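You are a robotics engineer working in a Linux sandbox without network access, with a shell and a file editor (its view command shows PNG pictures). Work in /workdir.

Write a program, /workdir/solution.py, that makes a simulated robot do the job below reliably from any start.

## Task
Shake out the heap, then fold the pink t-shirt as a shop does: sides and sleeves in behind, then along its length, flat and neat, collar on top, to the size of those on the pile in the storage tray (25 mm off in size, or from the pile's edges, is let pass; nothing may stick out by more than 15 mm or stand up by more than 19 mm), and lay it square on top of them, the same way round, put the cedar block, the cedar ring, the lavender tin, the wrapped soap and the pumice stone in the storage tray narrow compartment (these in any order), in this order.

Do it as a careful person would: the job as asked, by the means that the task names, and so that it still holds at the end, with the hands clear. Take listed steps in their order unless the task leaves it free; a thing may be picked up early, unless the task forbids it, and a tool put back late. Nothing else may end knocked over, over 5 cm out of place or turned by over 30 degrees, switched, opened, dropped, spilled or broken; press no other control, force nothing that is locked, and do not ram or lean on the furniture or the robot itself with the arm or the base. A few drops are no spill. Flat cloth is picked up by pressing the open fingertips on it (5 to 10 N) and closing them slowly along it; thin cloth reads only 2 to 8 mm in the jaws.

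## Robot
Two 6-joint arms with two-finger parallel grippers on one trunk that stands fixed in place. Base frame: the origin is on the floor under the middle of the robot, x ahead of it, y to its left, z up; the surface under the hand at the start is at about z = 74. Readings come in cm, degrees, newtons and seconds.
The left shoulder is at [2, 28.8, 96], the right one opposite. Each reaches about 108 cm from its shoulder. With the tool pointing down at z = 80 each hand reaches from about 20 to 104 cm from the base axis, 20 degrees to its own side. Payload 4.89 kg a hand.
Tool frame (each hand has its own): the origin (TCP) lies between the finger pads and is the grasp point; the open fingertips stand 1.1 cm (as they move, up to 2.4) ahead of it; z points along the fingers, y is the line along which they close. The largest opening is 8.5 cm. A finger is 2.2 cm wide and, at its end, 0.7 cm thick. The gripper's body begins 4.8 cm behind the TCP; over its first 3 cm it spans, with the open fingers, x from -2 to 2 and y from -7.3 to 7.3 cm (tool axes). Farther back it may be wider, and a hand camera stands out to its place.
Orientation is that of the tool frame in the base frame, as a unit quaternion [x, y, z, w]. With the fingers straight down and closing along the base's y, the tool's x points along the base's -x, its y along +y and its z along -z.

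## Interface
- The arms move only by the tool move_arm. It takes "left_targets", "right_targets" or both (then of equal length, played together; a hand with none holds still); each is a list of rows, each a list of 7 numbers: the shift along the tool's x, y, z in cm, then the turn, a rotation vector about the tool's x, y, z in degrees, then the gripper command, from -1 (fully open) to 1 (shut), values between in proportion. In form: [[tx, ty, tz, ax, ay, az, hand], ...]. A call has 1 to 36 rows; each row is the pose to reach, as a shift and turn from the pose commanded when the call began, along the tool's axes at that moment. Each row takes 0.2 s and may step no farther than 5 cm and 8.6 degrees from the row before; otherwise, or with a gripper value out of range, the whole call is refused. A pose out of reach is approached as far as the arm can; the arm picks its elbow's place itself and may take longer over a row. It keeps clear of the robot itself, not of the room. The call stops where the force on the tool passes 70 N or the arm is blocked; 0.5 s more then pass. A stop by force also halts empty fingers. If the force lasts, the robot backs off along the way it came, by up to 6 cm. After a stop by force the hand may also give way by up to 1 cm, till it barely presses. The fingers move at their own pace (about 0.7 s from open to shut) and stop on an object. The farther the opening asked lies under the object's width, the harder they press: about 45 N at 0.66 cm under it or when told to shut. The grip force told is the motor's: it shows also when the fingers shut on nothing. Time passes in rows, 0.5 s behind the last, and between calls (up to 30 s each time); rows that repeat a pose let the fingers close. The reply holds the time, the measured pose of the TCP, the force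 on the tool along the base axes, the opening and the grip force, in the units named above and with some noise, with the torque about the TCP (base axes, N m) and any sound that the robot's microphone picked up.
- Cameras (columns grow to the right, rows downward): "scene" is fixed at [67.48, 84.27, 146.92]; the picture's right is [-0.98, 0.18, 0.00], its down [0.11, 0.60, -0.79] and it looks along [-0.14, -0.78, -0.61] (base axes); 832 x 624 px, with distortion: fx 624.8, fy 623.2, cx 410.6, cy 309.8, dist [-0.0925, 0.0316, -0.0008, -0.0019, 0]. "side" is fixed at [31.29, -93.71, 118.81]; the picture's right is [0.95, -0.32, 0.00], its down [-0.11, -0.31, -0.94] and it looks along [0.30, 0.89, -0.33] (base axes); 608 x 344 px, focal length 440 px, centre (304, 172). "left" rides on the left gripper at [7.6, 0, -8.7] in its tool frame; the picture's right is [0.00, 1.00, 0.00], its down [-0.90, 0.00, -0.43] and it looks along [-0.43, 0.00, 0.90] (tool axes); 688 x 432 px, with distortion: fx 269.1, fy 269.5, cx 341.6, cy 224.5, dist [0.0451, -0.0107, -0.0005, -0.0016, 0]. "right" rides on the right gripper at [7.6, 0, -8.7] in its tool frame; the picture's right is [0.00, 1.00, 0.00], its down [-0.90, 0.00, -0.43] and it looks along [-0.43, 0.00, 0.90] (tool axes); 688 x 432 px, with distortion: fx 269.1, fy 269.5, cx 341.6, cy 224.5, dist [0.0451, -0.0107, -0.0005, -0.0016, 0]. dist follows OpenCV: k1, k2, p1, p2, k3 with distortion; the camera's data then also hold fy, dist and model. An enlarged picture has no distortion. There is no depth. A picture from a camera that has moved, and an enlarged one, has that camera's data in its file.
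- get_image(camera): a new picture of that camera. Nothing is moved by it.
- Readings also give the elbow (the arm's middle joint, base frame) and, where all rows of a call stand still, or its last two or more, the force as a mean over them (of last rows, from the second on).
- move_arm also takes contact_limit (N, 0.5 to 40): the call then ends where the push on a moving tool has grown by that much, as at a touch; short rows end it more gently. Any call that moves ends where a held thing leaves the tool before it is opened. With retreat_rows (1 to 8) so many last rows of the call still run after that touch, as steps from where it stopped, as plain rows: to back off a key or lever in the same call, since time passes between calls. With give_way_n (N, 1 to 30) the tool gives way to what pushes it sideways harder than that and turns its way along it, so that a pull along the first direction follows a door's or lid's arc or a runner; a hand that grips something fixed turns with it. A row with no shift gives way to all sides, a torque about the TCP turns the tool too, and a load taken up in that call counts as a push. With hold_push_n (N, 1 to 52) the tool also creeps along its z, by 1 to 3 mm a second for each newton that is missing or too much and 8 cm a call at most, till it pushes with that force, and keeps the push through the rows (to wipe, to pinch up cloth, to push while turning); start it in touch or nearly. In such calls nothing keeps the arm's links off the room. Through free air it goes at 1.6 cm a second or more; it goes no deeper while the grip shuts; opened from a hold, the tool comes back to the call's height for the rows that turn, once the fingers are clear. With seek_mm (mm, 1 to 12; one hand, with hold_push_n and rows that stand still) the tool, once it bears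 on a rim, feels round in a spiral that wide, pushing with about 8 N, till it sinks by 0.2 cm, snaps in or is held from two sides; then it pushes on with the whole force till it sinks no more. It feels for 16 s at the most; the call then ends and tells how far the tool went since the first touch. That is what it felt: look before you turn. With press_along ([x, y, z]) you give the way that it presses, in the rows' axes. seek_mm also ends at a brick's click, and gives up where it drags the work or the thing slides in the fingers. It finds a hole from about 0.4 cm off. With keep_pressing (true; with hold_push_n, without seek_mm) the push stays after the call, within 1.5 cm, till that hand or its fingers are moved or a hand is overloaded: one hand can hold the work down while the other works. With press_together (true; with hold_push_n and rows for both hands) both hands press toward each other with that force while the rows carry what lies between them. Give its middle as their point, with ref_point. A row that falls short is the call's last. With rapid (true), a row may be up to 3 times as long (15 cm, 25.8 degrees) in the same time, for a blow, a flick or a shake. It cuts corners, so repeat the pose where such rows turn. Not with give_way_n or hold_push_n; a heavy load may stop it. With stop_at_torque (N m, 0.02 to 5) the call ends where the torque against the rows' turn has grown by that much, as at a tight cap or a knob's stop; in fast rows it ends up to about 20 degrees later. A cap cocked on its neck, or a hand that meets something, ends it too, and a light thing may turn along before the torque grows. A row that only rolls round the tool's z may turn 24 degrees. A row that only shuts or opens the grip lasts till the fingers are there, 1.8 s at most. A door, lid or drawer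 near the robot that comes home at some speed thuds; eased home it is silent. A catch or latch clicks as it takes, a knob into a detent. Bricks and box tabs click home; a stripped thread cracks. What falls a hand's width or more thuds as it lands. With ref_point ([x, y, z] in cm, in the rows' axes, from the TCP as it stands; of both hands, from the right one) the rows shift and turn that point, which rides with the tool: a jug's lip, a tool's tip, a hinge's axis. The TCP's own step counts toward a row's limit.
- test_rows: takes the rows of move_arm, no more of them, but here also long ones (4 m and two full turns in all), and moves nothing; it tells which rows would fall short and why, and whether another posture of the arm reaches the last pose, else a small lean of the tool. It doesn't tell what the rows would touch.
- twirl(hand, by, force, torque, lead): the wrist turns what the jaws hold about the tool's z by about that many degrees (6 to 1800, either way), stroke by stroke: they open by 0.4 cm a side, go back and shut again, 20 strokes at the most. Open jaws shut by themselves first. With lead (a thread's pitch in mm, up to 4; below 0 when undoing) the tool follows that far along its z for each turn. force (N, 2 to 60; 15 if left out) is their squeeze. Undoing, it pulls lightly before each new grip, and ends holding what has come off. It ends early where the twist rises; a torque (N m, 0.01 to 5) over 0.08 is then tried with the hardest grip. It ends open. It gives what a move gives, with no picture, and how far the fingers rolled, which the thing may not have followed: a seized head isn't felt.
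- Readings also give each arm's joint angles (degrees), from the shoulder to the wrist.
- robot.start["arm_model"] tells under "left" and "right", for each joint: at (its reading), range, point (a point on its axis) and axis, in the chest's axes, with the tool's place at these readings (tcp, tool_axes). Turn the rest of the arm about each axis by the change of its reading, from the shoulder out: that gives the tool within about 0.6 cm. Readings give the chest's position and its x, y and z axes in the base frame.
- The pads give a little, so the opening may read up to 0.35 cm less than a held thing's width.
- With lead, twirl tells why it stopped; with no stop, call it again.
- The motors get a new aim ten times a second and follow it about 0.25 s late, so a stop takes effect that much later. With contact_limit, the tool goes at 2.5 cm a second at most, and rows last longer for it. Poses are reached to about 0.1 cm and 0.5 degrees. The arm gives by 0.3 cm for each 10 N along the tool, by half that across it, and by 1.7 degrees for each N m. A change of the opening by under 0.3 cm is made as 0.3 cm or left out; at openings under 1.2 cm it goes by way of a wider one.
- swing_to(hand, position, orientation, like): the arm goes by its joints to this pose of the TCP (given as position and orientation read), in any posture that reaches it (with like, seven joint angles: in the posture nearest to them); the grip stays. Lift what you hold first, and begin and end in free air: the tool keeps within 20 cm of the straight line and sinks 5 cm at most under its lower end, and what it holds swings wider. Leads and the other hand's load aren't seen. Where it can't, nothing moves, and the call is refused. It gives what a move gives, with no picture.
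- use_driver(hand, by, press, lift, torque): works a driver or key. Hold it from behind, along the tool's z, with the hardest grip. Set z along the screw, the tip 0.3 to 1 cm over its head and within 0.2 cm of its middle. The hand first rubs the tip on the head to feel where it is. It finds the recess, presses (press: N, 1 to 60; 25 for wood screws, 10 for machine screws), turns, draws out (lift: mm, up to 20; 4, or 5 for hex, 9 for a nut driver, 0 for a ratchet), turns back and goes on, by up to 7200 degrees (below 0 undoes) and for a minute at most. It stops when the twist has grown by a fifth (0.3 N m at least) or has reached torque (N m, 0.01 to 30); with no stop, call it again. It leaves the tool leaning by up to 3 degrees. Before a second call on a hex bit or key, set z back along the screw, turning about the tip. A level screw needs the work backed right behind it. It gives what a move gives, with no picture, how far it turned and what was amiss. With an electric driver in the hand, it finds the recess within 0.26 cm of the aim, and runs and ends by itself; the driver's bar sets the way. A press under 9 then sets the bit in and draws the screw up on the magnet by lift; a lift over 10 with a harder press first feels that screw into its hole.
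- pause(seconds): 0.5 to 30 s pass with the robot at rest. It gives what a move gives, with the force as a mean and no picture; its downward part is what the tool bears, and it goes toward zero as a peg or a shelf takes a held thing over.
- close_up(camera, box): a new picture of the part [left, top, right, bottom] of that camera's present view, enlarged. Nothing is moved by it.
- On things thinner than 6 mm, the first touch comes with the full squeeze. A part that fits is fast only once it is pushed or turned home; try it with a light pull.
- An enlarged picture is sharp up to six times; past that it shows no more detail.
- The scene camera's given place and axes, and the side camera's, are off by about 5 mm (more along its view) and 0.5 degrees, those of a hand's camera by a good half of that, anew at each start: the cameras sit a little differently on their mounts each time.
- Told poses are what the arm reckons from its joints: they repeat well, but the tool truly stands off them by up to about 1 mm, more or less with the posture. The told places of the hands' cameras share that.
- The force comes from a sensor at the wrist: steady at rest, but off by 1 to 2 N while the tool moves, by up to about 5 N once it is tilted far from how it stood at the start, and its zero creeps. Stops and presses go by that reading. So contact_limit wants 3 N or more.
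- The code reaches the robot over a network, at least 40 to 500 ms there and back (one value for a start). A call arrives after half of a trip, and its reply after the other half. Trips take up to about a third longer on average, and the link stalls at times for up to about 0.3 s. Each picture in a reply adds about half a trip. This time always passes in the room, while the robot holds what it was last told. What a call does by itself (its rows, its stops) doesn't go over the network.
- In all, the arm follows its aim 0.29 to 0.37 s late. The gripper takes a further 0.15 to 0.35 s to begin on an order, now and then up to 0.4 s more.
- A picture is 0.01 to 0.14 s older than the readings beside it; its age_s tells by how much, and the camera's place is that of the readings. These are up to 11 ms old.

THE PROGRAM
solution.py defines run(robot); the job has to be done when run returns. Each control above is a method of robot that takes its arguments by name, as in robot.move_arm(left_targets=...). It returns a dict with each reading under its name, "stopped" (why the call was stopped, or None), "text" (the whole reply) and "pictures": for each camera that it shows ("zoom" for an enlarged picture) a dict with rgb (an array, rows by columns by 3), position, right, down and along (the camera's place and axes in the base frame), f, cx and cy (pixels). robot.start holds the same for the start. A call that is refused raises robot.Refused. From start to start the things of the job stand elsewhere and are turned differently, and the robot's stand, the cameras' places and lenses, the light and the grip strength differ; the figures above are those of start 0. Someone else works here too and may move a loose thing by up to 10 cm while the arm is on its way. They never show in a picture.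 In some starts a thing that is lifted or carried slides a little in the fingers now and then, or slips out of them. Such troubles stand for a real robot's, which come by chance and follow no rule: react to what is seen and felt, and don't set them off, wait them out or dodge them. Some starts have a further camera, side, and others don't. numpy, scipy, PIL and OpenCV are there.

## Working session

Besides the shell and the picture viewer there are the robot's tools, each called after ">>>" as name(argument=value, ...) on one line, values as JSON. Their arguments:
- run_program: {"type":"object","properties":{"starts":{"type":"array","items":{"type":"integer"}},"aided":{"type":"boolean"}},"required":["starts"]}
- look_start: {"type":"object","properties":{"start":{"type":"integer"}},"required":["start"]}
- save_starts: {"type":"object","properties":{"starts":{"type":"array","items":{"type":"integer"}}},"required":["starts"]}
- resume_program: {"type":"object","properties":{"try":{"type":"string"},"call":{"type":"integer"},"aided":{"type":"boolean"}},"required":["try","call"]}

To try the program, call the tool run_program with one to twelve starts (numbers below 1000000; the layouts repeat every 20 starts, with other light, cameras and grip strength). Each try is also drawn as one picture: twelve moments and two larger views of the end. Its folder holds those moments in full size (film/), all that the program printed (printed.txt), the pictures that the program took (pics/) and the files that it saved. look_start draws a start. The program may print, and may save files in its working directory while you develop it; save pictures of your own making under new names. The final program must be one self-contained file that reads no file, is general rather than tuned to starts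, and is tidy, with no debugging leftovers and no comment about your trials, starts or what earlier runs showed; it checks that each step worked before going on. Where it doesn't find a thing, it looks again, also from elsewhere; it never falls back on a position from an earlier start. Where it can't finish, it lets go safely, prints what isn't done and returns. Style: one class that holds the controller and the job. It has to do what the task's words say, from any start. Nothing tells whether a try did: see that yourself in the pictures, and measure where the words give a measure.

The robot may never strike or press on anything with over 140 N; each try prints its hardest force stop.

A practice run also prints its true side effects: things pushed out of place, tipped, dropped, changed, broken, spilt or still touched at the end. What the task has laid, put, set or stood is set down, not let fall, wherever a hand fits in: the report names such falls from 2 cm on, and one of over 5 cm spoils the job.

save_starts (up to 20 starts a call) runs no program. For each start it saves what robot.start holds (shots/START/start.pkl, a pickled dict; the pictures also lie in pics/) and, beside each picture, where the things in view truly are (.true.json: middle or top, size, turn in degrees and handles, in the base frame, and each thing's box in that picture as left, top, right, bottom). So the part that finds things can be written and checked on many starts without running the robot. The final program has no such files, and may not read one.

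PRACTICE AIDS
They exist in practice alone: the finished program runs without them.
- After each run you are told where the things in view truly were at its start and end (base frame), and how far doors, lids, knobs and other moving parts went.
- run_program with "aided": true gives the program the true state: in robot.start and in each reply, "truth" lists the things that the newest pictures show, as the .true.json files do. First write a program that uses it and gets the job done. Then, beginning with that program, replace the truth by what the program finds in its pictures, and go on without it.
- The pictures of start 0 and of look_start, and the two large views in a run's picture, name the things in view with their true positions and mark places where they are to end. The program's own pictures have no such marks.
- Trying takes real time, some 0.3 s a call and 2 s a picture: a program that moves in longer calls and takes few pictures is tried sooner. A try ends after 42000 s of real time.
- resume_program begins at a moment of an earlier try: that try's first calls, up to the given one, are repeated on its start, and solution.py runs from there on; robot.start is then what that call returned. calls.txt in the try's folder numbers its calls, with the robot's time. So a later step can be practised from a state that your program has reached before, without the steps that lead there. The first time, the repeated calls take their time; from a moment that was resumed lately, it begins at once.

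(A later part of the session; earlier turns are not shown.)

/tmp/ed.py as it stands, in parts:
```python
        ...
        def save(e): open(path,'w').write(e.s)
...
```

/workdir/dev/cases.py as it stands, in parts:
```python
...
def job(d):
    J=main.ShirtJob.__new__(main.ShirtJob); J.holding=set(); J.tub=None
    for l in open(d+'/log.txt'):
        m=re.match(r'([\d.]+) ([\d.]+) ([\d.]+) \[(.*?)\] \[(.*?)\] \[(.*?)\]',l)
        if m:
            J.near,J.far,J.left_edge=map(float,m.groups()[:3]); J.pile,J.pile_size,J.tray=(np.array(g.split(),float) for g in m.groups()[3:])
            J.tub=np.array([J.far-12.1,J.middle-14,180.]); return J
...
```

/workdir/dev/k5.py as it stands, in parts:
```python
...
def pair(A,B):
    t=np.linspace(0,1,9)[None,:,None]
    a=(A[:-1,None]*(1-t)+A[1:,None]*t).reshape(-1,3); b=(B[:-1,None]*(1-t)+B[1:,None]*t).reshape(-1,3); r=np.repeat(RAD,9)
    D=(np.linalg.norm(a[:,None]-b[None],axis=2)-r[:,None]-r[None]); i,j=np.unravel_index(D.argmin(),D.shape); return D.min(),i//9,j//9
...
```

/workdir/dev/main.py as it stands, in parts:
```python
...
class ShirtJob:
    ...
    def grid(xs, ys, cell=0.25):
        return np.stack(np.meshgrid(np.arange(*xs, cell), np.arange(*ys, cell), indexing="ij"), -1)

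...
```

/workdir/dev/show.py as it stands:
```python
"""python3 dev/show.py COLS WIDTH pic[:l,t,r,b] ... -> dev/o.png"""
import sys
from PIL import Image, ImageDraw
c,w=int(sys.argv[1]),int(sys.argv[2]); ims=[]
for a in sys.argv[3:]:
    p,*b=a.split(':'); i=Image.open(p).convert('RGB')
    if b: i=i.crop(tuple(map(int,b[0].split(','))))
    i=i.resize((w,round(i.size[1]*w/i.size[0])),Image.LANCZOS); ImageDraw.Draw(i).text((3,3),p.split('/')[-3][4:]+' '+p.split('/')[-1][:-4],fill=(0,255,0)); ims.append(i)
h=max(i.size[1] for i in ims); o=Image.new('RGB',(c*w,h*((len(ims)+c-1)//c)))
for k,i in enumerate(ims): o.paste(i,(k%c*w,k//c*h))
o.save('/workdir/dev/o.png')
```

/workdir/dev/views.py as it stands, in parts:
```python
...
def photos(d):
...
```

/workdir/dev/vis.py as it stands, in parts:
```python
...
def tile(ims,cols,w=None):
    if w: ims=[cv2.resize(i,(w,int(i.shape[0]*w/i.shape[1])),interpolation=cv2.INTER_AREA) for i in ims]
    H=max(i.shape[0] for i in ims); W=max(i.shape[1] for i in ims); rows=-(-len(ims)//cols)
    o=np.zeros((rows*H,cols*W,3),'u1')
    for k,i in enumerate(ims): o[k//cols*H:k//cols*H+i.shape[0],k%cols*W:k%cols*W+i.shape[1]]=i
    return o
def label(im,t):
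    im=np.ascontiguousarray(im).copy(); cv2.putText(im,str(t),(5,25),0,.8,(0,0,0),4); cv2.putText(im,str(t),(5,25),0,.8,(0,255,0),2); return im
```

```bash
cd /workdir; for r in 016_start75 016_start79; do echo $r; sed -n '/> lay_on_pile/,/> locate_things/p' runs/$r/log.txt | grep -v "^        T" | cut -c1-210 | head -75; ls runs/$r/pics/*zoom*.png; done
```

```text
016_start75
> lay_on_pile ([47.9 21.1 95.6] [38.1 28.0] <(348, 384)> <(348, 384, 2)>) 
> end_of ([47.9 21.1 95.6] <(16330, 2)> 1) 
< end_of ([45.4 38.6 95.6] 11.6) 
   8773s c302.9 #145 n10   | l [57.5 34.7 92.1 5.4 -11.9 -0.2] e0.1 F[-0.9 -0.3 -0.5] w8.53 g0 | r [34.2 32.2 91.7 6.0 0.0 -0.2] e0.5 F[-0.5 -1.4 -0.3] w8.49 g0 
> pinch ({left:[57.4 35.8 74.4 5.6 -11.5 -4.3] right:[34.3 33.5 74.4 5.6 0.4 -4.3]} 8.5 0.496 {left:[57.7 32.1 74.4 5.6 -10.9 -10.7] right:[34.7 29.8 74.4 5.6 1.0 -10.7]}) 
   8813s c305.3 #146 n7   | l [57.3 35.8 73.5 5.6 -11.6 -4.1] e0.0 F[-1.0 -0.6 0.5] w8.53 g1 | r [34.3 33.5 73.6 5.3 0.3 -4.5] e0.1 F[-0.5 -0.8 0.7] w8.53 g0 
   8966s c308.8 #147 n13 {hold_push_n:9}  | l [57.7 32.0 74.6 5.7 -10.4 -10.9] e0.4 F[-0.7 1.6 6.7] w1.77 g3 | r [34.7 29.8 74.3 5.6 1.2 -10.4] e0.7 F[-0.1 1.6 6.1] w1.71 g1 
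   9097s c311.3 #148 n1   | l [57.8 31.9 74.7 5.4 -10.6 -11.2] e0.1 F[-0.1 -1.5 9.5] w1.08 g19 | r [34.7 29.8 74.4 5.5 1.5 -10.6] e0.1 F[-1.2 0.7 7.9] w0.68 g16 
   9496s c319.3 #149 n36   | l [32.2 -25.0 110.1 92.4 -12.7 -4.1] e0.8 F[-1.0 -0.6 -1.1] w0.78 g19 | r [33.6 -48.5 110.5 92.6 -4.0 2.7] e0.5 F[-0.7 -0.4 -0.9] w0.43 g21 
   9681s c323.7 #151 n16   | l [60.4 -23.3 80.5 92.8 -18.4 -5.3] e0.3 F[-3.1 -1.3 0.4] w0.78 g20 | r [61.6 -47.1 80.6 92.4 -24.7 -0.8] e0.2 F[-0.9 -2.2 0.3] w0.43 g20 
> release ({left:1 right:-1} 4.0) 
   9840s c327.0 #153 n6   | l [62.1 -22.8 91.9 92.6 -10.0 -6.5] e0.1 F[-1.4 -1.1 -0.5] w4.0 g0 | r [63.7 -47.1 92.0 92.6 -24.7 -0.3] e0.1 F[-0.8 -2.2 -0.2] w4.03 g0 
< lay_on_pile ([70.7 -35.0 182.5] 11.9) 
   variant 1
> view_pile () 
   9849s c329.8 #154 n5   | l [47.9 12.5 99.0 92.8 -0.0 0.2] e0.1 F[0.0 -0.3 -0.1] w3.97 g0 | r [63.8 -47.2 98.1 92.6 -24.8 -0.2] e0.1 F[-0.6 -2.7 -0.1] w4.03 g0 
   9855s c332.6 #155 n5   | r [54.8 -25.7 119.7 90.0 0.0 -9.4] e0.1 F[-0.3 -0.9 0.1] w8.53 g0 
   photo #156 right
   9862s c334.3 #157 n3   | r [47.8 -32.6 119.7 90.0 0.1 -9.3] e0.1 F[-0.7 -0.1 -0.1] w8.53 g0 
   photo #158 right
< view_pile (<(15229, 2)> <(15229,)>) 
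   photo #159 right
> judge_pile (<(15229, 2)> <(15229,)>) 
< judge_pile (0.384 2.2 2.0) 
   9879s c338.7 #163 n6   | l [54.2 -23.8 98.4 92.3 0.5 0.2] e0.1 F[-0.6 0.3 -0.4] w8.53 g0 | r [55.2 -47.6 98.4 92.4 -0.1 -0.2] e0.1 F[-0.6 -0.5 0.5] w8.53 g0 
> draw_taut ([70.7 -35.0 182.5] 2.1 1.1) 
   9995s c342.6 #164 n15   | l [56.4 -26.0 85.4 92.8 0.7 -0.2] e0.0 F[-0.8 -0.1 0.1] w0.0 g17 | r [57.3 -45.0 85.4 92.6 0.2 0.0] e0.1 F[-1.1 -0.6 -0.9] w0.0 g15 
> view_pile () 
   10001s c344.8 #165 n6   | l [48.1 12.5 99.1 92.7 -0.2 -0.0] e0.1 F[-0.5 0.1 -0.1] w0.0 g17 | r [57.2 -45.0 91.4 92.6 0.2 0.1] e0.1 F[-0.8 -0.5 -0.4] w0.0 g15 
   10007s c346.8 #166 n6   | r [54.9 -25.7 119.8 90.0 0.2 -9.4] e0.2 F[-0.6 -0.7 -0.4] w8.53 g0 
   photo #167 right
   10013s c348.5 #168 n3   | r [47.8 -32.6 119.7 90.0 0.0 -9.2] e0.1 F[-0.1 0.2 0.4] w8.53 g0 
   photo #169 right
< view_pile (<(14909, 2)> <(14909,)>) 
   photo #170 right
> judge_pile (<(14909, 2)> <(14909,)>) 
< judge_pile (0.759 2.0 2.5) 
   10034s c353.6 #174 n6   | l [54.2 -23.7 98.4 92.7 0.3 0.0] e0.1 F[-0.4 -0.1 0.2] w8.53 g0 | r [55.1 -47.7 98.4 92.3 -0.4 -0.6] e0.2 F[-0.8 -0.5 0.0] w8.53 g0 
> smooth_shoulders ([70.7 -35.0 182.5] 11.9) 
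   10216s c358.9 #175 n22   | l [71.3 -23.1 90.5 92.4 30.6 0.9] e0.2 F[1.0 0.0 0.9] w0.0 g12 | r [72.1 -46.7 90.5 92.5 30.1 1.6] e0.2 F[-0.9 1.2 0.0] w0.0 g17 
> view_pile () 
   10226s c361.8 #176 n6   | l [47.8 12.5 99.1 92.4 0.1 0.1] e0.2 F[0.0 -0.6 0.5] w0.0 g13 | r [72.2 -46.7 96.5 92.5 30.1 1.6] e0.0 F[-0.5 1.2 0.2] w0.0 g17 
   10233s c364.0 #177 n6   | r [54.8 -25.7 119.6 89.9 -0.0 -9.6] e0.1 F[-0.7 -0.9 0.0] w8.53 g0 
   photo #178 right
   10242s c366.7 #179 n3   | r [47.7 -32.6 119.8 89.9 -0.2 -9.6] e0.1 F[-0.3 0.2 0.0] w8.53 g0 
   photo #180 right
< view_pile (<(14627, 2)> <(14627,)>) 
   photo #181 right
> judge_pile (<(14627, 2)> <(14627,)>) 
< judge_pile (0.634 3.2 3.0) 
   10262s c371.1 #185 n6   | l [54.2 -23.7 98.3 92.4 0.5 0.3] e0.1 F[-0.7 0.3 0.3] w8.53 g0 | r [55.3 -47.5 98.4 92.4 0.1 0.1] e0.1 F[-0.6 0.0 0.1] w8.53 g0 
> smooth_shoulders ([70.7 -35.0 182.5] 9.9 (2.3 1.8 1.3)) 
   10392s c376.4 #186 n22   | l [71.3 -25.0 90.4 92.4 30.4 1.1] e0.1 F[1.1 -0.2 1.2] w0.0 g16 | r [72.1 -44.7 90.4 92.5 30.0 1.5] e0.1 F[-1.1 1.5 -0.7] w0.0 g16 
> view_pile () 
   10401s c379.4 #187 n6   | l [47.8 12.4 98.9 92.4 0.2 0.0] e0.3 F[-0.6 0.1 0.0] w0.0 g17 | r [72.1 -44.8 96.3 92.5 30.0 1.5] e0.1 F[-1.3 1.3 -0.4] w0.0 g16 
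   10407s c381.4 #188 n6   | r [54.6 -25.7 119.7 90.2 0.1 -9.8] e0.2 F[-0.8 -0.5 0.6] w8.53 g0 
   photo #189 right
   10417s c384.1 #190 n3   | r [47.8 -32.5 119.7 89.7 -0.0 -9.2] e0.2 F[-0.4 0.1 0.7] w8.53 g0 
   photo #191 right
< view_pile (<(14486, 2)> <(14486,)>) 
   photo #192 right
> judge_pile (<(14486, 2)> <(14486,)>) 
< judge_pile (-0.366 3.4 3.8) 
   10437s c390.0 #196 n14   | l [47.7 72.5 116.2 -89.6 0.0 -0.2] e0.3 F[-0.4 -0.2 0.1] w8.49 g0 
> find_tray () 
   10441s c392.2 #197 n2   | r [51.2 -28.2 117.7 90.2 -0.1 -9.7] e0.1 F[-0.8 -0.6 0.8] w8.53 g0 
   photo #198 right
> measure_fold ([51.3 -35.8 2.5] <(26300, 2)>) 
< measure_fold ([52.5 -35.5 0.9] [38.2 30.2]) 
< find_tray <(26300, 2)> 
> locate_things () 
runs/016_start75/pics/178_zoom.png
runs/016_start75/pics/189_zoom.png
runs/016_start75/pics/200_zoom.png
runs/016_start75/pics/211_zoom.png
runs/016_start75/pics/297_zoom.png
016_start79
> lay_on_pile ([44.2 16.9 90.6] [37.1 29.8] <(348, 371)> <(348, 371, 2)>) 
> end_of ([44.2 16.9 90.6] <(16761, 2)> 1) 
< end_of ([44.0 33.2 90.6] 10.9) 
   10337s c364.0 #157 n11   | l [55.0 28.4 92.0 0.6 -11.8 0.2] e0.1 F[-0.6 0.7 -0.1] w8.51 g0 | r [33.3 28.0 91.9 0.5 0.2 0.0] e0.2 F[-0.7 -0.3 -1.0] w8.51 g0 
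> pinch ({left:[55.0 29.4 74.4 0.6 -12.0 -4.3] right:[33.2 29.2 74.4 0.6 0.0 -4.3]} 8.5 0.496 {left:[55.0 25.6 74.4 0.6 -11.9 -10.8] right:[33.2 25.4 74.4 0.6 0.1 -10.8]}) 
   10378s c366.5 #158 n7   | l [55.0 29.3 73.6 0.5 -11.9 -4.5] e0.1 F[-0.8 0.5 1.3] w8.51 g0 | r [33.1 29.1 73.6 0.6 -0.1 -4.6] e0.1 F[0.1 0.2 -0.3] w8.51 g0 
   10605s c370.9 #159 n13 {hold_push_n:9}  | l [55.0 25.7 74.7 0.5 -12.0 -11.0] e0.3 F[-0.5 1.3 6.0] w1.71 g2 | r [33.3 25.6 74.6 0.6 0.1 -10.4] e0.4 F[-0.2 3.2 7.2] w1.6 g5 
   10761s c373.8 #160 n1   | l [55.0 25.6 74.8 0.6 -11.9 -11.0] e0.1 F[-0.3 0.9 6.9] w0.95 g28 | r [33.3 25.5 74.7 0.5 0.3 -10.3] e0.1 F[1.0 0.7 10.0] w0.81 g20 
   11110s c381.9 #161 n35   | l [27.7 -41.4 108.6 92.3 -22.0 -18.0] e0.6 F[-0.5 0.0 -1.0] w0.87 g25 | r [29.0 -63.6 109.0 92.1 -0.1 -0.1] e0.5 F[0.3 0.9 -1.3] w0.59 g14 
   11340s c386.9 #163 n16   | l [54.4 -40.1 80.5 92.4 -7.1 -19.4] e0.1 F[-2.6 -0.4 1.2] w0.87 g25 | r [55.1 -62.6 80.4 92.3 -25.2 -1.1] e0.1 F[-1.3 0.5 0.2] w0.59 g15 
> release ({left:1 right:-1} 4.0) 
   11488s c390.4 #165 n6   | l [55.0 -38.6 91.9 92.0 4.7 -13.6] e0.1 F[-0.4 0.4 -0.9] w4.0 g0 | r [57.3 -62.5 92.0 92.6 -25.1 -0.3] e0.0 F[0.7 0.7 -0.7] w4.0 g0 
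< lay_on_pile ([65.2 -51.0 182.2] 11.2) 
   variant 1
> view_pile () 
   11508s c393.4 #166 n5   | l [47.9 -5.4 99.0 91.9 -0.1 0.1] e0.1 F[-0.5 0.4 -0.5] w4.0 g0 | r [57.2 -62.5 98.0 92.7 -25.2 -0.3] e0.1 F[0.1 0.7 -1.0] w4.0 g0 
   11513s c395.5 #167 n5   | r [49.8 -41.6 119.7 89.6 -0.0 -9.6] e0.1 F[0.4 0.3 -0.8] w8.51 g0 
   photo #168 right
   11521s c397.7 #169 n3   | r [42.8 -48.5 119.7 90.1 0.0 -9.6] e0.1 F[0.5 0.2 -1.4] w8.51 g0 
   photo #170 right
< view_pile (<(15461, 2)> <(15461,)>) 
   photo #171 right
> judge_pile (<(15461, 2)> <(15461,)>) 
< judge_pile (2.0 4.7 3.5) 
   11545s c404.0 #175 n6   | l [49.0 -40.4 98.4 92.3 8.2 -13.8] e0.2 F[-1.0 0.5 -0.4] w8.51 g0 | r [49.7 -62.8 98.3 92.1 0.0 -0.2] e0.1 F[-1.0 0.8 -1.5] w8.51 g0 
> draw_taut ([65.2 -51.0 182.2] 2.1 1.1) 
   11642s c408.1 #176 n15   | l [51.0 -42.0 85.3 92.4 8.1 -11.0] e0.1 F[-0.3 0.3 -1.1] w0.0 g22 | r [51.6 -61.0 85.3 91.9 0.2 0.0] e0.1 F[-0.6 -0.3 -1.5] w0.0 g23 
> view_pile () 
   11649s c410.1 #177 n5   | l [48.1 -5.3 98.9 92.4 0.1 -0.6] e0.1 F[-0.5 0.5 -0.7] w0.0 g22 | r [51.7 -61.0 91.4 92.1 0.2 0.0] e0.1 F[-0.3 0.0 -1.4] w0.0 g22 
   11655s c412.4 #178 n6   | r [49.7 -41.8 119.8 90.4 0.0 -9.1] e0.2 F[0.2 -0.4 -0.5] w8.51 g0 
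   photo #179 right
   11663s c414.7 #180 n3   | r [42.8 -48.5 119.7 89.9 0.2 -9.4] e0.1 F[0.5 0.0 -0.8] w8.51 g0 
   photo #181 right
< view_pile (<(16418, 2)> <(16418,)>) 
   photo #182 right
> judge_pile (<(16418, 2)> <(16418,)>) 
< judge_pile (0.889 4.9 3.2) 
   11687s c420.9 #186 n6   | l [48.7 -40.4 98.4 92.1 8.0 -13.9] e0.1 F[-0.5 0.4 -0.5] w8.48 g0 | r [49.4 -63.0 98.4 91.9 -0.4 -0.1] e0.2 F[-0.3 0.2 -0.6] w8.51 g0 
> smooth_shoulders ([65.2 -51.0 182.2] 11.2) 
   11785s c426.4 #187 n22   | l [65.9 -39.8 90.4 92.0 40.5 -12.1] e0.1 F[0.5 0.6 -1.3] w0.0 g20 | r [66.7 -62.2 90.5 92.0 30.0 1.0] e0.1 F[0.4 -0.1 -0.1] w0.0 g22 
> view_pile () 
   11795s c429.5 #188 n5   | l [47.9 -5.2 99.1 91.9 -0.1 -0.1] e0.2 F[-0.4 0.1 -0.6] w0.0 g20 | r [66.7 -62.2 96.5 92.1 30.0 1.0] e0.0 F[-1.0 -0.2 -0.4] w0.0 g23 
   11800s c431.8 #189 n6   | r [49.6 -41.6 119.6 90.1 0.1 -9.7] e0.2 F[-0.7 0.3 -0.7] w8.51 g0 
   photo #190 right
   11808s c434.1 #191 n3   | r [42.8 -48.5 119.7 89.9 0.1 -9.7] e0.1 F[-0.5 0.5 -0.6] w8.51 g0 
   photo #192 right
< view_pile (<(16747, 2)> <(16747,)>) 
   photo #193 right
> judge_pile (<(16747, 2)> <(16747,)>) 
< judge_pile (-0.111 4.2 3.2) 
   11832s c440.5 #197 n6   | l [48.8 -40.4 98.3 92.3 8.2 -13.9] e0.1 F[-0.7 0.2 -0.8] w8.51 g0 | r [49.7 -62.8 98.3 92.1 -0.0 0.2] e0.1 F[-0.6 -0.4 -0.8] w8.51 g0 
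> smooth_shoulders ([65.2 -51.0 182.2] 9.2 (2.3 1.8 1.3)) 
   11961s c446.0 #198 n22   | l [65.9 -41.7 90.5 92.0 43.7 -16.9] e0.1 F[0.8 0.4 -1.4] w0.0 g21 | r [66.5 -60.1 90.4 92.2 30.1 1.3] e0.1 F[-1.1 -0.1 0.1] w0.0 g21 
> view_pile () 
   11974s c448.3 #199 n6   | l [47.9 -5.4 98.9 91.9 0.7 -0.5] e0.2 F[-0.4 0.1 -0.8] w0.0 g21 | r [66.6 -60.1 96.4 92.2 30.1 1.3] e0.1 F[-0.7 0.3 -0.1] w0.0 g22 
   11979s c450.6 #200 n6   | r [49.8 -41.6 119.7 90.2 0.0 -9.6] e0.1 F[-0.1 -0.2 -1.1] w8.51 g0 
   photo #201 right
   11984s c452.8 #202 n3   | r [42.7 -48.5 119.7 90.2 0.1 -9.5] e0.0 F[0.3 0.6 0.3] w8.51 g0 
   photo #203 right
< view_pile (<(17230, 2)> <(17230,)>) 
   photo #204 right
> judge_pile (<(17230, 2)> <(17230,)>) 
< judge_pile (-2.9 6.4 4.8) 
   12007s c460.1 #208 n13   | l [47.8 54.7 116.0 -89.8 -0.1 -0.2] e0.2 F[-0.3 -0.1 -0.5] w8.51 g0 
> find_tray () 
   12010s c461.7 #209 n2   | r [46.3 -44.1 117.7 89.7 -0.3 -9.6] e0.0 F[-0.4 0.5 -0.4] w8.51 g0 
   photo #210 right
> measure_fold ([46.3 -51.7 2.2] <(26190, 2)>) 
< measure_fold ([48.2 -51.2 -0.2] [40.4 29.0]) 
< find_tray <(26190, 2)> 
> locate_things () 
runs/016_start79/pics/187_zoom.png
runs/016_start79/pics/198_zoom.png
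runs/016_start79/pics/209_zoom.png
runs/016_start79/pics/220_zoom.png
```

```bash
cd /workdir; python3 dev/show.py 4 470 runs/016_start75/pics/{178,189,200,211}_zoom.png runs/016_start79/pics/{187,198,209,220}_zoom.png
```

```text
(no output)
```

View /workdir/dev/o.png

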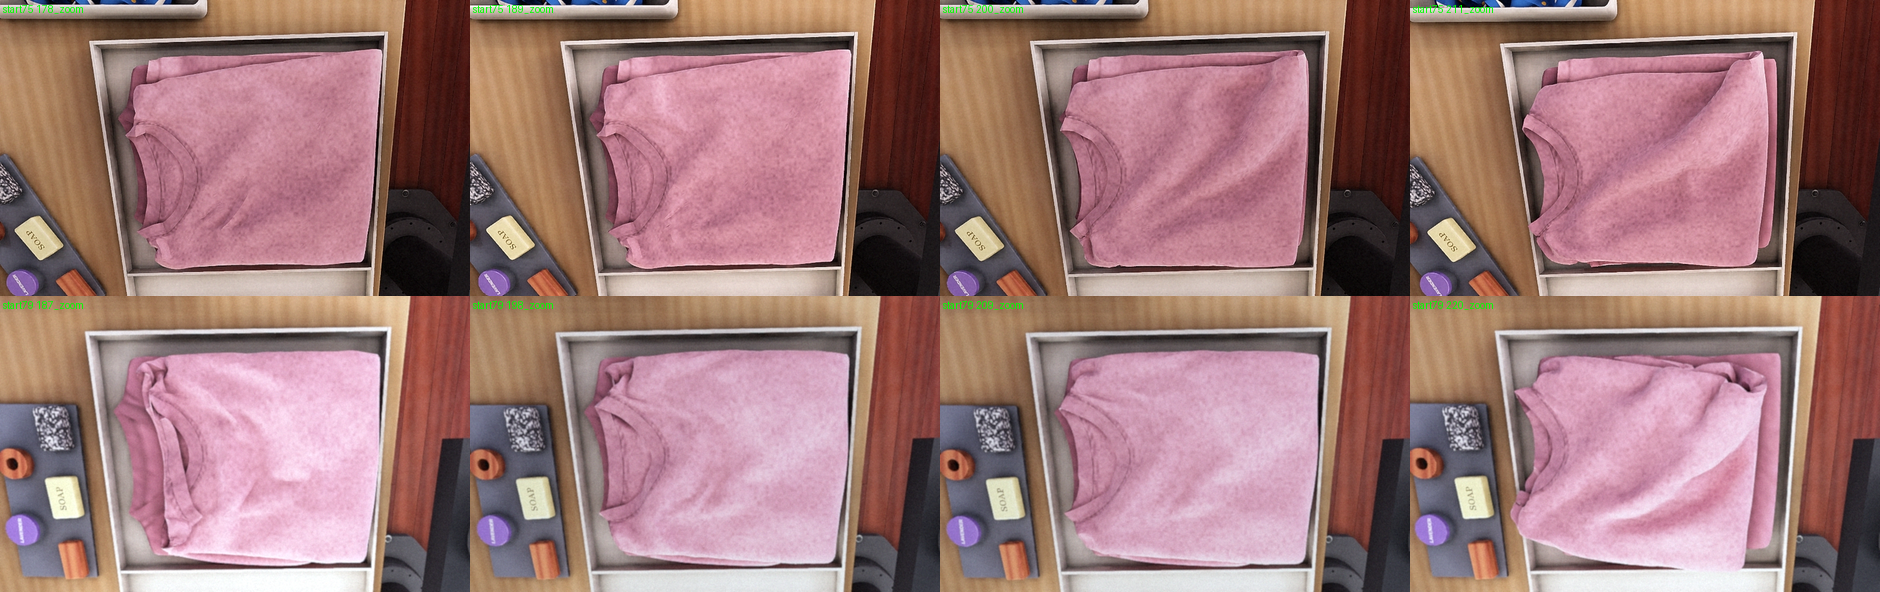

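```bash
cd /workdir; cat dev/z2.py; python3 dev/z2.py runs/016_start75:-3,-2,-1 2>&1 | tail -3; for r in 016_start75 016_start79 017_start80 017_start82 017_start96; do echo $r; sed -n '/> fold_first_side/,/> lay_on_pile/p' runs/$r/log.txt | grep -v "^        T\|photo\|view_cloth\|release" | cut -c1-200 | head -60 > /tmp/$r.txt; done; cat /tmp/016_start79.txt; cat /tmp/017_start96.txt
```

```text
"""python3 dev/z2.py RUNDIR:idx ... : close orthos of the last view_cloth before lay_on_pile"""
import sys; sys.path.insert(0,'/workdir/dev')
from views import *
ims=[]
for a in sys.argv[1:]:
    d,*sel=a.split(':'); P=photos(d)
    ks=[k for k in range(len(P)-1) if P[k][0]=='view_cloth' and 'left' in P[k][1] and P[k+1][0]=='view_cloth']
    for i in sel[0].split(','):
        k=ks[int(i)]; T=P[k+1][2]; c=T[4]
        x=(c[0]-19,c[0]+19); y=(c[1]-40,c[1]+5); res=.11
        A=load(P[k][1]); im=ortho(A,75.5,x,y,res)
        im=np.clip(im.astype('f4')*(200/np.percentile(im,95)),0,255).astype('u1')
        ims.append(label(marks(grid(im,x,y,res),T,x,y,res),'    '+d.split('/')[-1][4:]+P[k][3]))
save('/workdir/dev/o.png',tile(ims,min(4,len(ims))))
016_start75
016_start79
017_start80
017_start82
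017_start96
> fold_first_side ([61.5 -17.9] [59.5 42.6]) 
> pinch_line ([61.5 -17.9] [59.5 42.6]) 
> pinch ({left:[59.5 42.6 74.0 -88.1 0.0 0.0] right:[61.5 -17.9 74.0 91.9 0.0 0.0]} 6.0 0.280) 
   7630s c268.1 #119 n10   | l [59.6 42.5 74.0 -88.5 0.1 -0.1] e0.2 F[-0.1 0.7 0.2] w6.05 g0 | r [61.6 -17.7 74.0 91.6 -0.1 0.2] e0.2 F[0.3 -0.2 -0.4] w6.05 g0 
   7793s c272.8 #120 n13 {hold_push_n:9}  | l [59.5 42.5 74.2 -88.2 0.2 -0.2] e0.5 F[-0.7 -0.8 8.7] w1.37 g2 | r [61.5 -17.9 74.1 92.3 0.0 -0.2] e0.5 F[-1.7 0.4 9.1] w1.4 g2 
   8039s c278.8 #121 n1   | l [59.5 42.5 74.2 -88.2 0.3 -0.2] e0.0 F[-0.8 0.3 6.6] w0.53 g5 | r [61.5 -17.9 74.1 92.3 0.4 0.3] e0.0 F[-0.8 0.8 8.3] w0.53 g28 
   8173s c283.1 #122 n16   | l [83.9 41.7 126.4 -89.8 17.2 3.0] e0.7 F[-0.3 -3.5 -1.3] w0.48 g4 | r [83.7 -21.8 126.5 90.1 21.9 1.7] e0.6 F[0.3 3.8 -0.3] w0.48 g28 
   8392s c289.9 #124 n25   | l [33.6 40.2 75.1 -90.1 -3.7 -1.9] e0.2 F[0.0 1.0 -0.3] w0.48 g4 | r [33.7 -20.4 75.0 89.7 17.6 -0.1] e0.3 F[-0.5 -1.0 0.1] w0.48 g28 
   8510s c293.9 #126 n7   | l [34.0 40.4 92.0 -90.0 -3.7 0.0] e0.1 F[-0.5 0.4 -0.9] w2.97 g0 | r [32.2 -20.3 92.0 89.8 14.2 0.1] e0.1 F[-0.4 -0.4 0.0] w3.0 g0 
   8516s c296.2 #127 n6   | l [54.1 29.0 116.7 -89.8 -0.3 -0.0] e0.1 F[-0.6 0.3 -0.1] w8.51 g0 | r [54.1 -9.6 116.7 89.9 -0.0 -0.3] e0.2 F[0.0 -0.3 -1.1] w8.48 g0 
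> fold_second_side ([45.0 9.7 90.0] <(348, 371)> <(348, 371, 2)>) 
< fit_part ([40.3 -22.2 85.7] 0.130) 
> pinch ({left:[76.4 28.4 74.1 -90.9 -2.8 0.0] right:[67.4 -21.1 74.1 89.1 -2.8 0.0]} 4.6 0.280 {left:[74.6 28.5 74.1 -90.9 -7.0 0.1] right:[65.6 -21.1 74.1 89.1 -7.0 0.1]}) 
   8555s c301.2 #131 n10   | l [76.6 28.5 74.4 -90.9 -2.8 0.3] e0.2 F[-0.6 0.1 -0.3] w4.65 g0 | r [67.3 -21.0 74.3 89.4 -2.7 0.3] e0.1 F[-0.4 0.1 -1.0] w4.59 g0 
   8665s c304.9 #132 n13 {hold_push_n:9}  | l [74.9 28.5 74.0 -90.8 -6.2 0.0] e0.7 F[4.5 0.7 8.5] w1.37 g1 | r [65.7 -21.0 74.0 88.9 -6.7 0.1] e0.7 F[4.0 0.4 7.2] w1.4 g1 
   8914s c311.0 #133 n1   | l [74.6 28.5 74.0 -90.9 -6.6 -0.0] e0.2 F[-1.1 1.2 9.6] w0.36 g27 | r [65.5 -21.0 74.0 88.9 -7.2 -0.0] e0.2 F[-0.3 0.2 8.1] w0.67 g6 
   9114s c316.1 #134 n20   | l [44.5 29.0 75.2 -90.8 30.0 -0.4] e0.3 F[0.4 0.6 -0.5] w0.36 g28 | r [52.0 -20.9 75.1 89.2 35.0 -0.3] e0.4 F[-0.5 -0.9 -0.3] w0.31 g28 
   9249s c319.7 #136 n7   | l [41.9 29.0 92.0 -90.8 22.3 0.0] e0.1 F[-0.2 0.3 -0.7] w3.05 g0 | r [49.1 -20.9 92.0 89.2 35.0 -0.3] e0.1 F[-0.4 -0.7 0.5] w3.0 g0 
> smooth_cuff ([38.5 27.2] [46.2 15.5]) 
   9336s c324.6 #137 n19   | l [40.3 20.7 85.3 -146.5 -20.9 -13.8] e0.1 F[-0.9 0.1 -0.9] w7.0 g0 
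   9342s c326.8 #138 n6   | l [54.1 29.1 116.7 -90.2 -0.3 0.2] e0.1 F[-0.8 0.4 -0.8] w8.51 g0 | r [53.9 -9.8 116.9 90.0 0.2 0.2] e0.1 F[-0.3 -0.2 -0.8] w8.51 g0 
> measure_fold ([45.0 9.7 90.0] <(30315, 2)>) 
< measure_fold ([44.3 10.7 90.1] [69.3 28.1]) 
   widths [27.5 28.3 28.5 28.8 28.8 29.  29.3 29.3 28.3 28.  27.8 27.5 27.3 27.
 27. ]
> fold_hem ([44.3 10.7 90.1] [69.3 28.1] <(348, 371)> <(348, 371, 2)>) 
> end_of ([44.3 10.7 90.1] <(30315, 2)> -1) 
< end_of ([44.1 -23.9 90.1] 10.9) 
> end_of ([44.3 10.7 90.1] <(30315, 2)> 1) 
< end_of ([44.0 43.4 90.1] 10.3) 
< fit_part ([43.0 -22.7 88.8] 0.063) 
> pinch ({left:[55.1 -22.1 74.2 0.1 -12.0 4.1] right:[33.2 -22.2 74.2 0.1 -0.0 4.1]} 5.0 0.280 {left:[55.1 -20.1 74.2 0.1 -12.0 10.3] right:[33.2 -20.2 74.2 0.1 -0.0 10.3]}) 
   9403s c332.5 #142 n13   | l [55.3 -23.1 75.9 -0.2 -11.5 1.7] e1.9 F[-8.1 -9.8 27.3] w5.6 g10 | r [33.1 -22.1 74.4 0.1 -0.2 4.4] e0.1 F[0.0 0.5 0.7] w5.01 g0 
   9544s c336.2 #143 n13 {hold_push_n:9}  | l [55.3 -19.4 74.6 0.7 -12.0 12.1] e0.7 F[-1.3 -2.9 11.2] w1.37 g1 | r [33.3 -20.2 74.4 0.5 -0.2 10.2] e0.4 F[-0.2 -2.0 9.6] w1.4 g4 
   9643s c338.4 #144 n1   | l [55.3 -19.3 74.4 0.6 -12.0 12.4] e0.2 F[-1.1 0.0 9.6] w0.31 g28 | r [33.3 -20.1 74.5 -0.1 0.2 10.4] e0.1 F[-0.2 0.7 10.0] w0.67 g23 
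   9884s c344.7 #145 n26   | l [55.5 5.3 91.4 0.2 -12.3 -0.0] e0.5 F[-1.0 0.1 -0.6] w0.31 g27 | r [32.6 5.3 91.4 0.5 -0.1 -0.2] e0.5 F[0.5 0.2 -0.9] w0.59 g20 
< fit_part ([41.7 -32.2 87.9] 0.260) 
   10072s c349.4 #148 n12   | l [54.9 24.3 76.1 -0.1 -12.0 -19.1] e0.1 F[-1.0 -0.6 0.4] w0.31 g28 | r [32.3 24.2 76.0 0.2 0.2 -19.3] e0.1 F[1.3 -1.0 -0.8] w0.59 g20 
   10299s c353.1 #150 n7   | l [56.0 26.0 92.0 0.2 -12.0 -0.1] e0.1 F[-0.4 -0.3 -0.6] w3.0 g0 | r [32.3 25.9 92.0 0.2 -0.0 0.1] e0.1 F[-0.4 -0.2 -1.1] w3.0 g0 
   10309s c355.8 #151 n8   | l [54.1 29.1 116.8 -90.1 -0.2 0.1] e0.1 F[-0.6 0.3 -1.0] w8.51 g0 | r [53.9 -9.7 116.9 89.9 -0.0 -0.2] e0.1 F[-0.4 0.2 -0.8] w8.51 g0 
> measure_fold ([45.0 9.7 90.0] <(16761, 2)>) 
< measure_fold ([44.2 16.9 90.6] [37.1 29.8]) 
   widths [30.8 30.5 30.5 29.8 29.5 29.3 28.3]
> find_tray () 
   10324s c359.9 #155 n6   | r [46.1 -44.0 117.7 90.0 0.0 -9.4] e0.1 F[0.4 0.6 -1.2] w8.51 g0 
> measure_fold ([46.2 -51.8 2.1] <(24637, 2)>) 
< measure_fold ([46.3 -51.7 2.2] [36.6 27.9]) 
< find_tray <(24637, 2)> 
> lay_on_pile ([44.2 16.9 90.6] [37.1 29.8] <(348, 371)> <(348, 371, 2)>) 
> fold_first_side ([60.5 1.5] [52.0 60.3]) 
> pinch_line ([60.5 1.5] [52.0 60.3]) 
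> pinch ({left:[52.0 60.3 74.0 -81.8 0.0 0.0] right:[60.5 1.5 74.0 98.2 0.0 0.0]} 6.0 0.280) 
   4969s c199.2 #79 n10   | l [51.9 60.3 73.9 -82.1 -0.2 0.1] e0.1 F[0.2 0.8 0.4] w5.95 g0 | r [60.5 1.5 74.0 98.4 0.0 -0.0] e0.1 F[-0.1 0.6 -0.4] w6.0 g0 
   5054s c203.4 #80 n13 {hold_push_n:9}  | l [52.0 60.3 74.2 -81.3 -0.0 0.2] e0.4 F[-1.0 0.1 7.9] w1.47 g1 | r [60.6 1.6 74.1 98.2 0.2 0.0] e0.5 F[0.0 1.0 7.8] w1.47 g1 
   5304s c209.3 #81 n1   | l [52.1 60.3 74.2 -81.3 0.1 0.1] e0.0 F[-0.9 -0.3 7.2] w0.72 g4 | r [60.5 1.6 74.1 98.0 0.1 0.1] e0.1 F[-1.5 -0.3 8.3] w0.48 g7 
   5454s c213.6 #82 n17   | l [82.9 58.9 126.7 -90.3 18.0 6.7] e0.3 F[-0.2 -2.3 -0.7] w0.4 g25 | r [83.2 -3.4 126.5 90.3 29.9 9.7] e0.6 F[1.6 5.6 -0.6] w0.45 g6 
   5611s c219.5 #83 n25   | l [33.1 57.5 75.1 -90.1 4.4 0.3] e0.2 F[0.4 0.6 0.1] w0.4 g24 | r [32.9 -2.3 75.2 90.1 19.8 -0.2] e0.3 F[1.2 1.7 0.2] w0.45 g6 
   5691s c222.4 #84 n7   | l [32.8 57.5 92.0 -89.9 3.5 0.2] e0.1 F[0.2 0.9 0.1] w3.01 g0 | r [31.2 -2.3 92.0 90.2 19.7 -0.1] e0.0 F[1.1 1.8 -0.7] w3.04 g0 
   5697s c224.5 #85 n6   | l [53.5 47.7 116.8 -89.8 0.0 -0.3] e0.1 F[0.6 0.5 -0.1] w8.51 g0 | r [53.4 8.6 117.0 90.0 0.4 0.1] e0.2 F[-0.7 0.2 -0.7] w8.51 g0 
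> fold_second_side ([44.5 28.1 90.0] <(352, 379)> <(352, 379, 2)>) 
< fit_part ([45.8 -5.5 90.6] 0.253) 
> pinch ({left:[77.4 48.2 74.1 -90.1 -2.8 0.0] right:[68.1 -1.3 74.1 89.9 -2.8 0.0]} 4.6 0.280 {left:[75.6 48.2 74.1 -90.1 -7.0 0.0] right:[66.3 -1.3 74.1 89.9 -7.0 0.0]}) 
   5719s c228.2 #88 n10   | l [77.5 48.2 74.4 -90.2 -2.8 0.2] e0.1 F[0.2 0.6 0.5] w4.61 g0 | r [68.0 -1.3 74.3 89.7 -2.9 0.0] e0.1 F[-0.6 0.6 0.3] w4.56 g0 
   5798s c231.6 #89 n13 {hold_push_n:9}  | l [75.7 48.1 74.2 -90.0 -6.3 -0.3] e0.5 F[2.5 0.1 8.0] w1.47 g1 | r [66.5 -1.2 74.0 89.7 -6.3 0.2] e0.7 F[3.6 -0.2 7.0] w1.47 g1 
   5974s c237.5 #90 n1   | l [75.6 48.1 74.1 -90.0 -6.7 -0.1] e0.1 F[1.9 0.2 6.7] w0.4 g7 | r [66.3 -1.2 74.0 89.7 -7.0 0.0] e0.2 F[-2.1 -0.6 8.1] w0.32 g25 
   6114s c242.8 #91 n22   | l [42.8 48.3 75.3 -90.3 18.5 -0.1] e0.3 F[-0.1 1.4 -0.4] w0.4 g6 | r [51.9 -1.4 75.0 90.2 34.8 0.5] e0.5 F[2.1 2.9 -0.1] w0.29 g25 
   6194s c245.8 #92 n7   | l [41.2 48.3 92.0 -90.4 14.8 -0.1] e0.1 F[-0.1 1.0 -0.2] w3.01 g0 | r [49.0 -1.4 92.1 90.1 34.9 -0.5] e0.1 F[2.2 2.8 -0.6] w3.01 g0 
> smooth_cuff ([36.7 46.6] [43.8 34.5]) 
   6289s c250.5 #93 n19   | l [38.2 40.1 85.1 -149.8 -21.5 -12.5] e0.1 F[1.4 0.5 1.0] w7.01 g0 
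   6297s c252.6 #94 n6   | l [53.6 47.5 116.9 -89.8 -0.1 0.2] e0.1 F[-0.1 -0.1 0.0] w8.51 g0 | r [53.4 8.7 116.9 89.8 -0.1 0.2] e0.1 F[-0.6 0.7 -0.5] w8.51 g0 
> measure_fold ([44.5 28.1 90.0] <(28920, 2)>) 
< measure_fold ([43.5 29.3 92.4] [68.5 28.0]) 
   widths [28.1 28.3 28.6 28.6 28.6 28.5 28.3 27.8 27.6 27.  26.3 25.8 25.3 24.8
 24.5]
> fold_hem ([43.5 29.3 92.4] [68.5 28.0] <(352, 379)> <(352, 379, 2)>) 
> end_of ([43.5 29.3 92.4] <(28920, 2)> -1) 
< end_of ([44.8 -4.9 92.4] 11.0) 
> end_of ([43.5 29.3 92.4] <(28920, 2)> 1) 
< end_of ([42.0 62.4 92.4] 9.2) 
< fit_part ([41.8 -4.8 88.0] 0.159) 
> pinch ({left:[55.7 -2.7 74.2 2.4 -12.2 4.1] right:[33.7 -3.6 74.2 2.4 -0.2 4.1]} 5.0 0.280 {left:[55.6 -0.7 74.2 2.4 -12.4 10.3] right:[33.6 -1.6 74.2 2.4 -0.4 10.3]}) 
   6326s c256.9 #97 n13   | l [55.6 -2.8 74.6 2.0 -12.1 4.2] e0.3 F[0.6 0.5 0.9] w4.96 g0 | r [33.9 -3.7 74.2 2.8 -0.1 4.0] e0.3 F[-0.6 0.7 -0.2] w5.04 g0 
   6545s c260.4 #98 n13 {hold_push_n:9}  | l [55.5 -0.8 74.4 2.8 -12.2 9.8] e0.5 F[0.4 -2.8 7.3] w1.44 g2 | r [33.7 -1.5 74.1 2.5 -0.6 10.4] e0.7 F[-0.2 -1.0 4.8] w1.44 g1 
   6944s c266.3 #99 n1   | l [55.5 -0.6 74.4 2.7 -12.4 9.8] e0.2 F[0.3 -0.7 8.1] w0.67 g16 | r [33.7 -1.4 74.2 2.5 -0.4 10.7] e0.1 F[-0.2 -0.4 7.2] w0.77 g7 
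   7310s c273.6 #100 n32   | l [55.6 5.1 91.0 2.7 -12.1 0.2] e0.3 F[0.2 -0.2 0.1] w0.64 g15 | r [33.0 4.2 90.9 2.3 -0.1 -0.3] e0.4 F[0.2 0.5 -0.2] w0.4 g24 
< fit_part ([45.2 -31.8 91.1] 0.256) 
   7751s c277.3 #102 n12   | l [53.8 24.4 76.0 2.2 -11.4 -16.8] e0.1 F[0.0 -0.5 0.9] w0.64 g16 | r [31.0 23.5 76.0 2.2 0.7 -17.0] e0.1 F[0.8 -0.3 0.0] w0.4 g25 
   7828s c280.2 #103 n7   | l [54.7 25.8 92.0 2.5 -11.4 -0.3] e0.1 F[0.5 0.0 0.4] w3.04 g0 | r [31.0 24.9 92.0 2.1 0.7 0.0] e0.1 F[0.1 0.6 -0.6] w3.01 g0 
   7832s c282.7 #104 n8   | l [53.6 47.5 116.9 -90.2 0.0 0.0] e0.2 F[0.0 0.3 0.3] w8.51 g0 | r [53.6 8.7 116.8 90.3 -0.1 0.1] e0.1 F[-0.5 0.8 -0.1] w8.51 g0 
> measure_fold ([44.5 28.1 90.0] <(16323, 2)>) 
< measure_fold ([42.5 17.8 93.2] [37.7 29.2]) 
   widths [29.8 29.3 29.6 29.6 29.3 28.3 28.3]
> find_pile () 
   7839s c285.6 #107 n6   | r [47.6 -27.3 117.6 89.8 0.2 -9.2] e0.1 F[0.2 1.2 -0.4] w8.51 g0 
> measure_fold ([47.7 -35.0 3.0] <(24094, 2)>) 
< measure_fold ([47.7 -35.0 3.3] [36.2 27.8]) 
< find_pile <(24094, 2)> 
> view_pile () 
   7845s c288.1 #109 n5   | l [47.9 13.2 116.7 -90.0 0.2 0.2] e0.2 F[0.4 0.4 0.2] w8.51 g0 | r [47.7 -27.3 123.6 89.9 0.2 -9.3] e0.1 F[-0.1 0.6 -0.7] w8.51 g0 
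   7848s c289.4 #110 n2   | r [51.2 -24.9 119.7 89.9 -0.2 -9.6] e0.0 F[-0.3 0.1 -0.2] w8.51 g0 
   7852s c291.3 #112 n3   | r [44.2 -32.0 119.8 89.9 -0.1 -9.5] e0.1 F[-0.3 0.8 0.0] w8.51 g0 
< view_pile (<(14150, 2)> <(14150,)>) 
> lay_on_pile ([42.5 17.8 93.2] [37.7 29.2] <(352, 379)> <(352, 379, 2)>) 
```

```bash
cd /workdir; cat > dev/z3.py <<'E'
"""python3 dev/z3.py COLS RUNDIR:idx,... : orthos of the fold stages (both cameras), brightness levelled"""
import sys; sys.path.insert(0,'/workdir/dev')
from cases import *
ims=[]
for a in sys.argv[2:]:
    d,*sel=a.split(':'); d='runs/'+d.replace('s','_start'); P=photos(d); J=job(d)
    ks=[k for k in range(len(P)-1) if P[k][0]=='view_cloth' and 'left' in P[k][1] and P[k+1][0]=='view_cloth']
    for i in sel[0].split(','):
        k=ks[int(i)]
        x=(J.near+2,J.near+float(sel[1]) if len(sel)>1 else J.near+42); y=(J.middle-40,J.middle+40); res=.13
        im=pair(P[k][1],P[k+1][1],x,y,res,74.8)
        im=np.clip(im.astype('f4')*(215/np.percentile(im,97)),0,255).astype('u1')
        ims.append(label(grid(im,x,y,res),'    '+d.split('/')[-1][9:]+P[k][3]))
save('/workdir/dev/o.png',tile(ims,int(sys.argv[1])))
E
python3 dev/z3.py 3 016s75:3,4,5:60 016s79:4,5,6:60 017s96:3,4,5:60
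```

```text
(no output)
```

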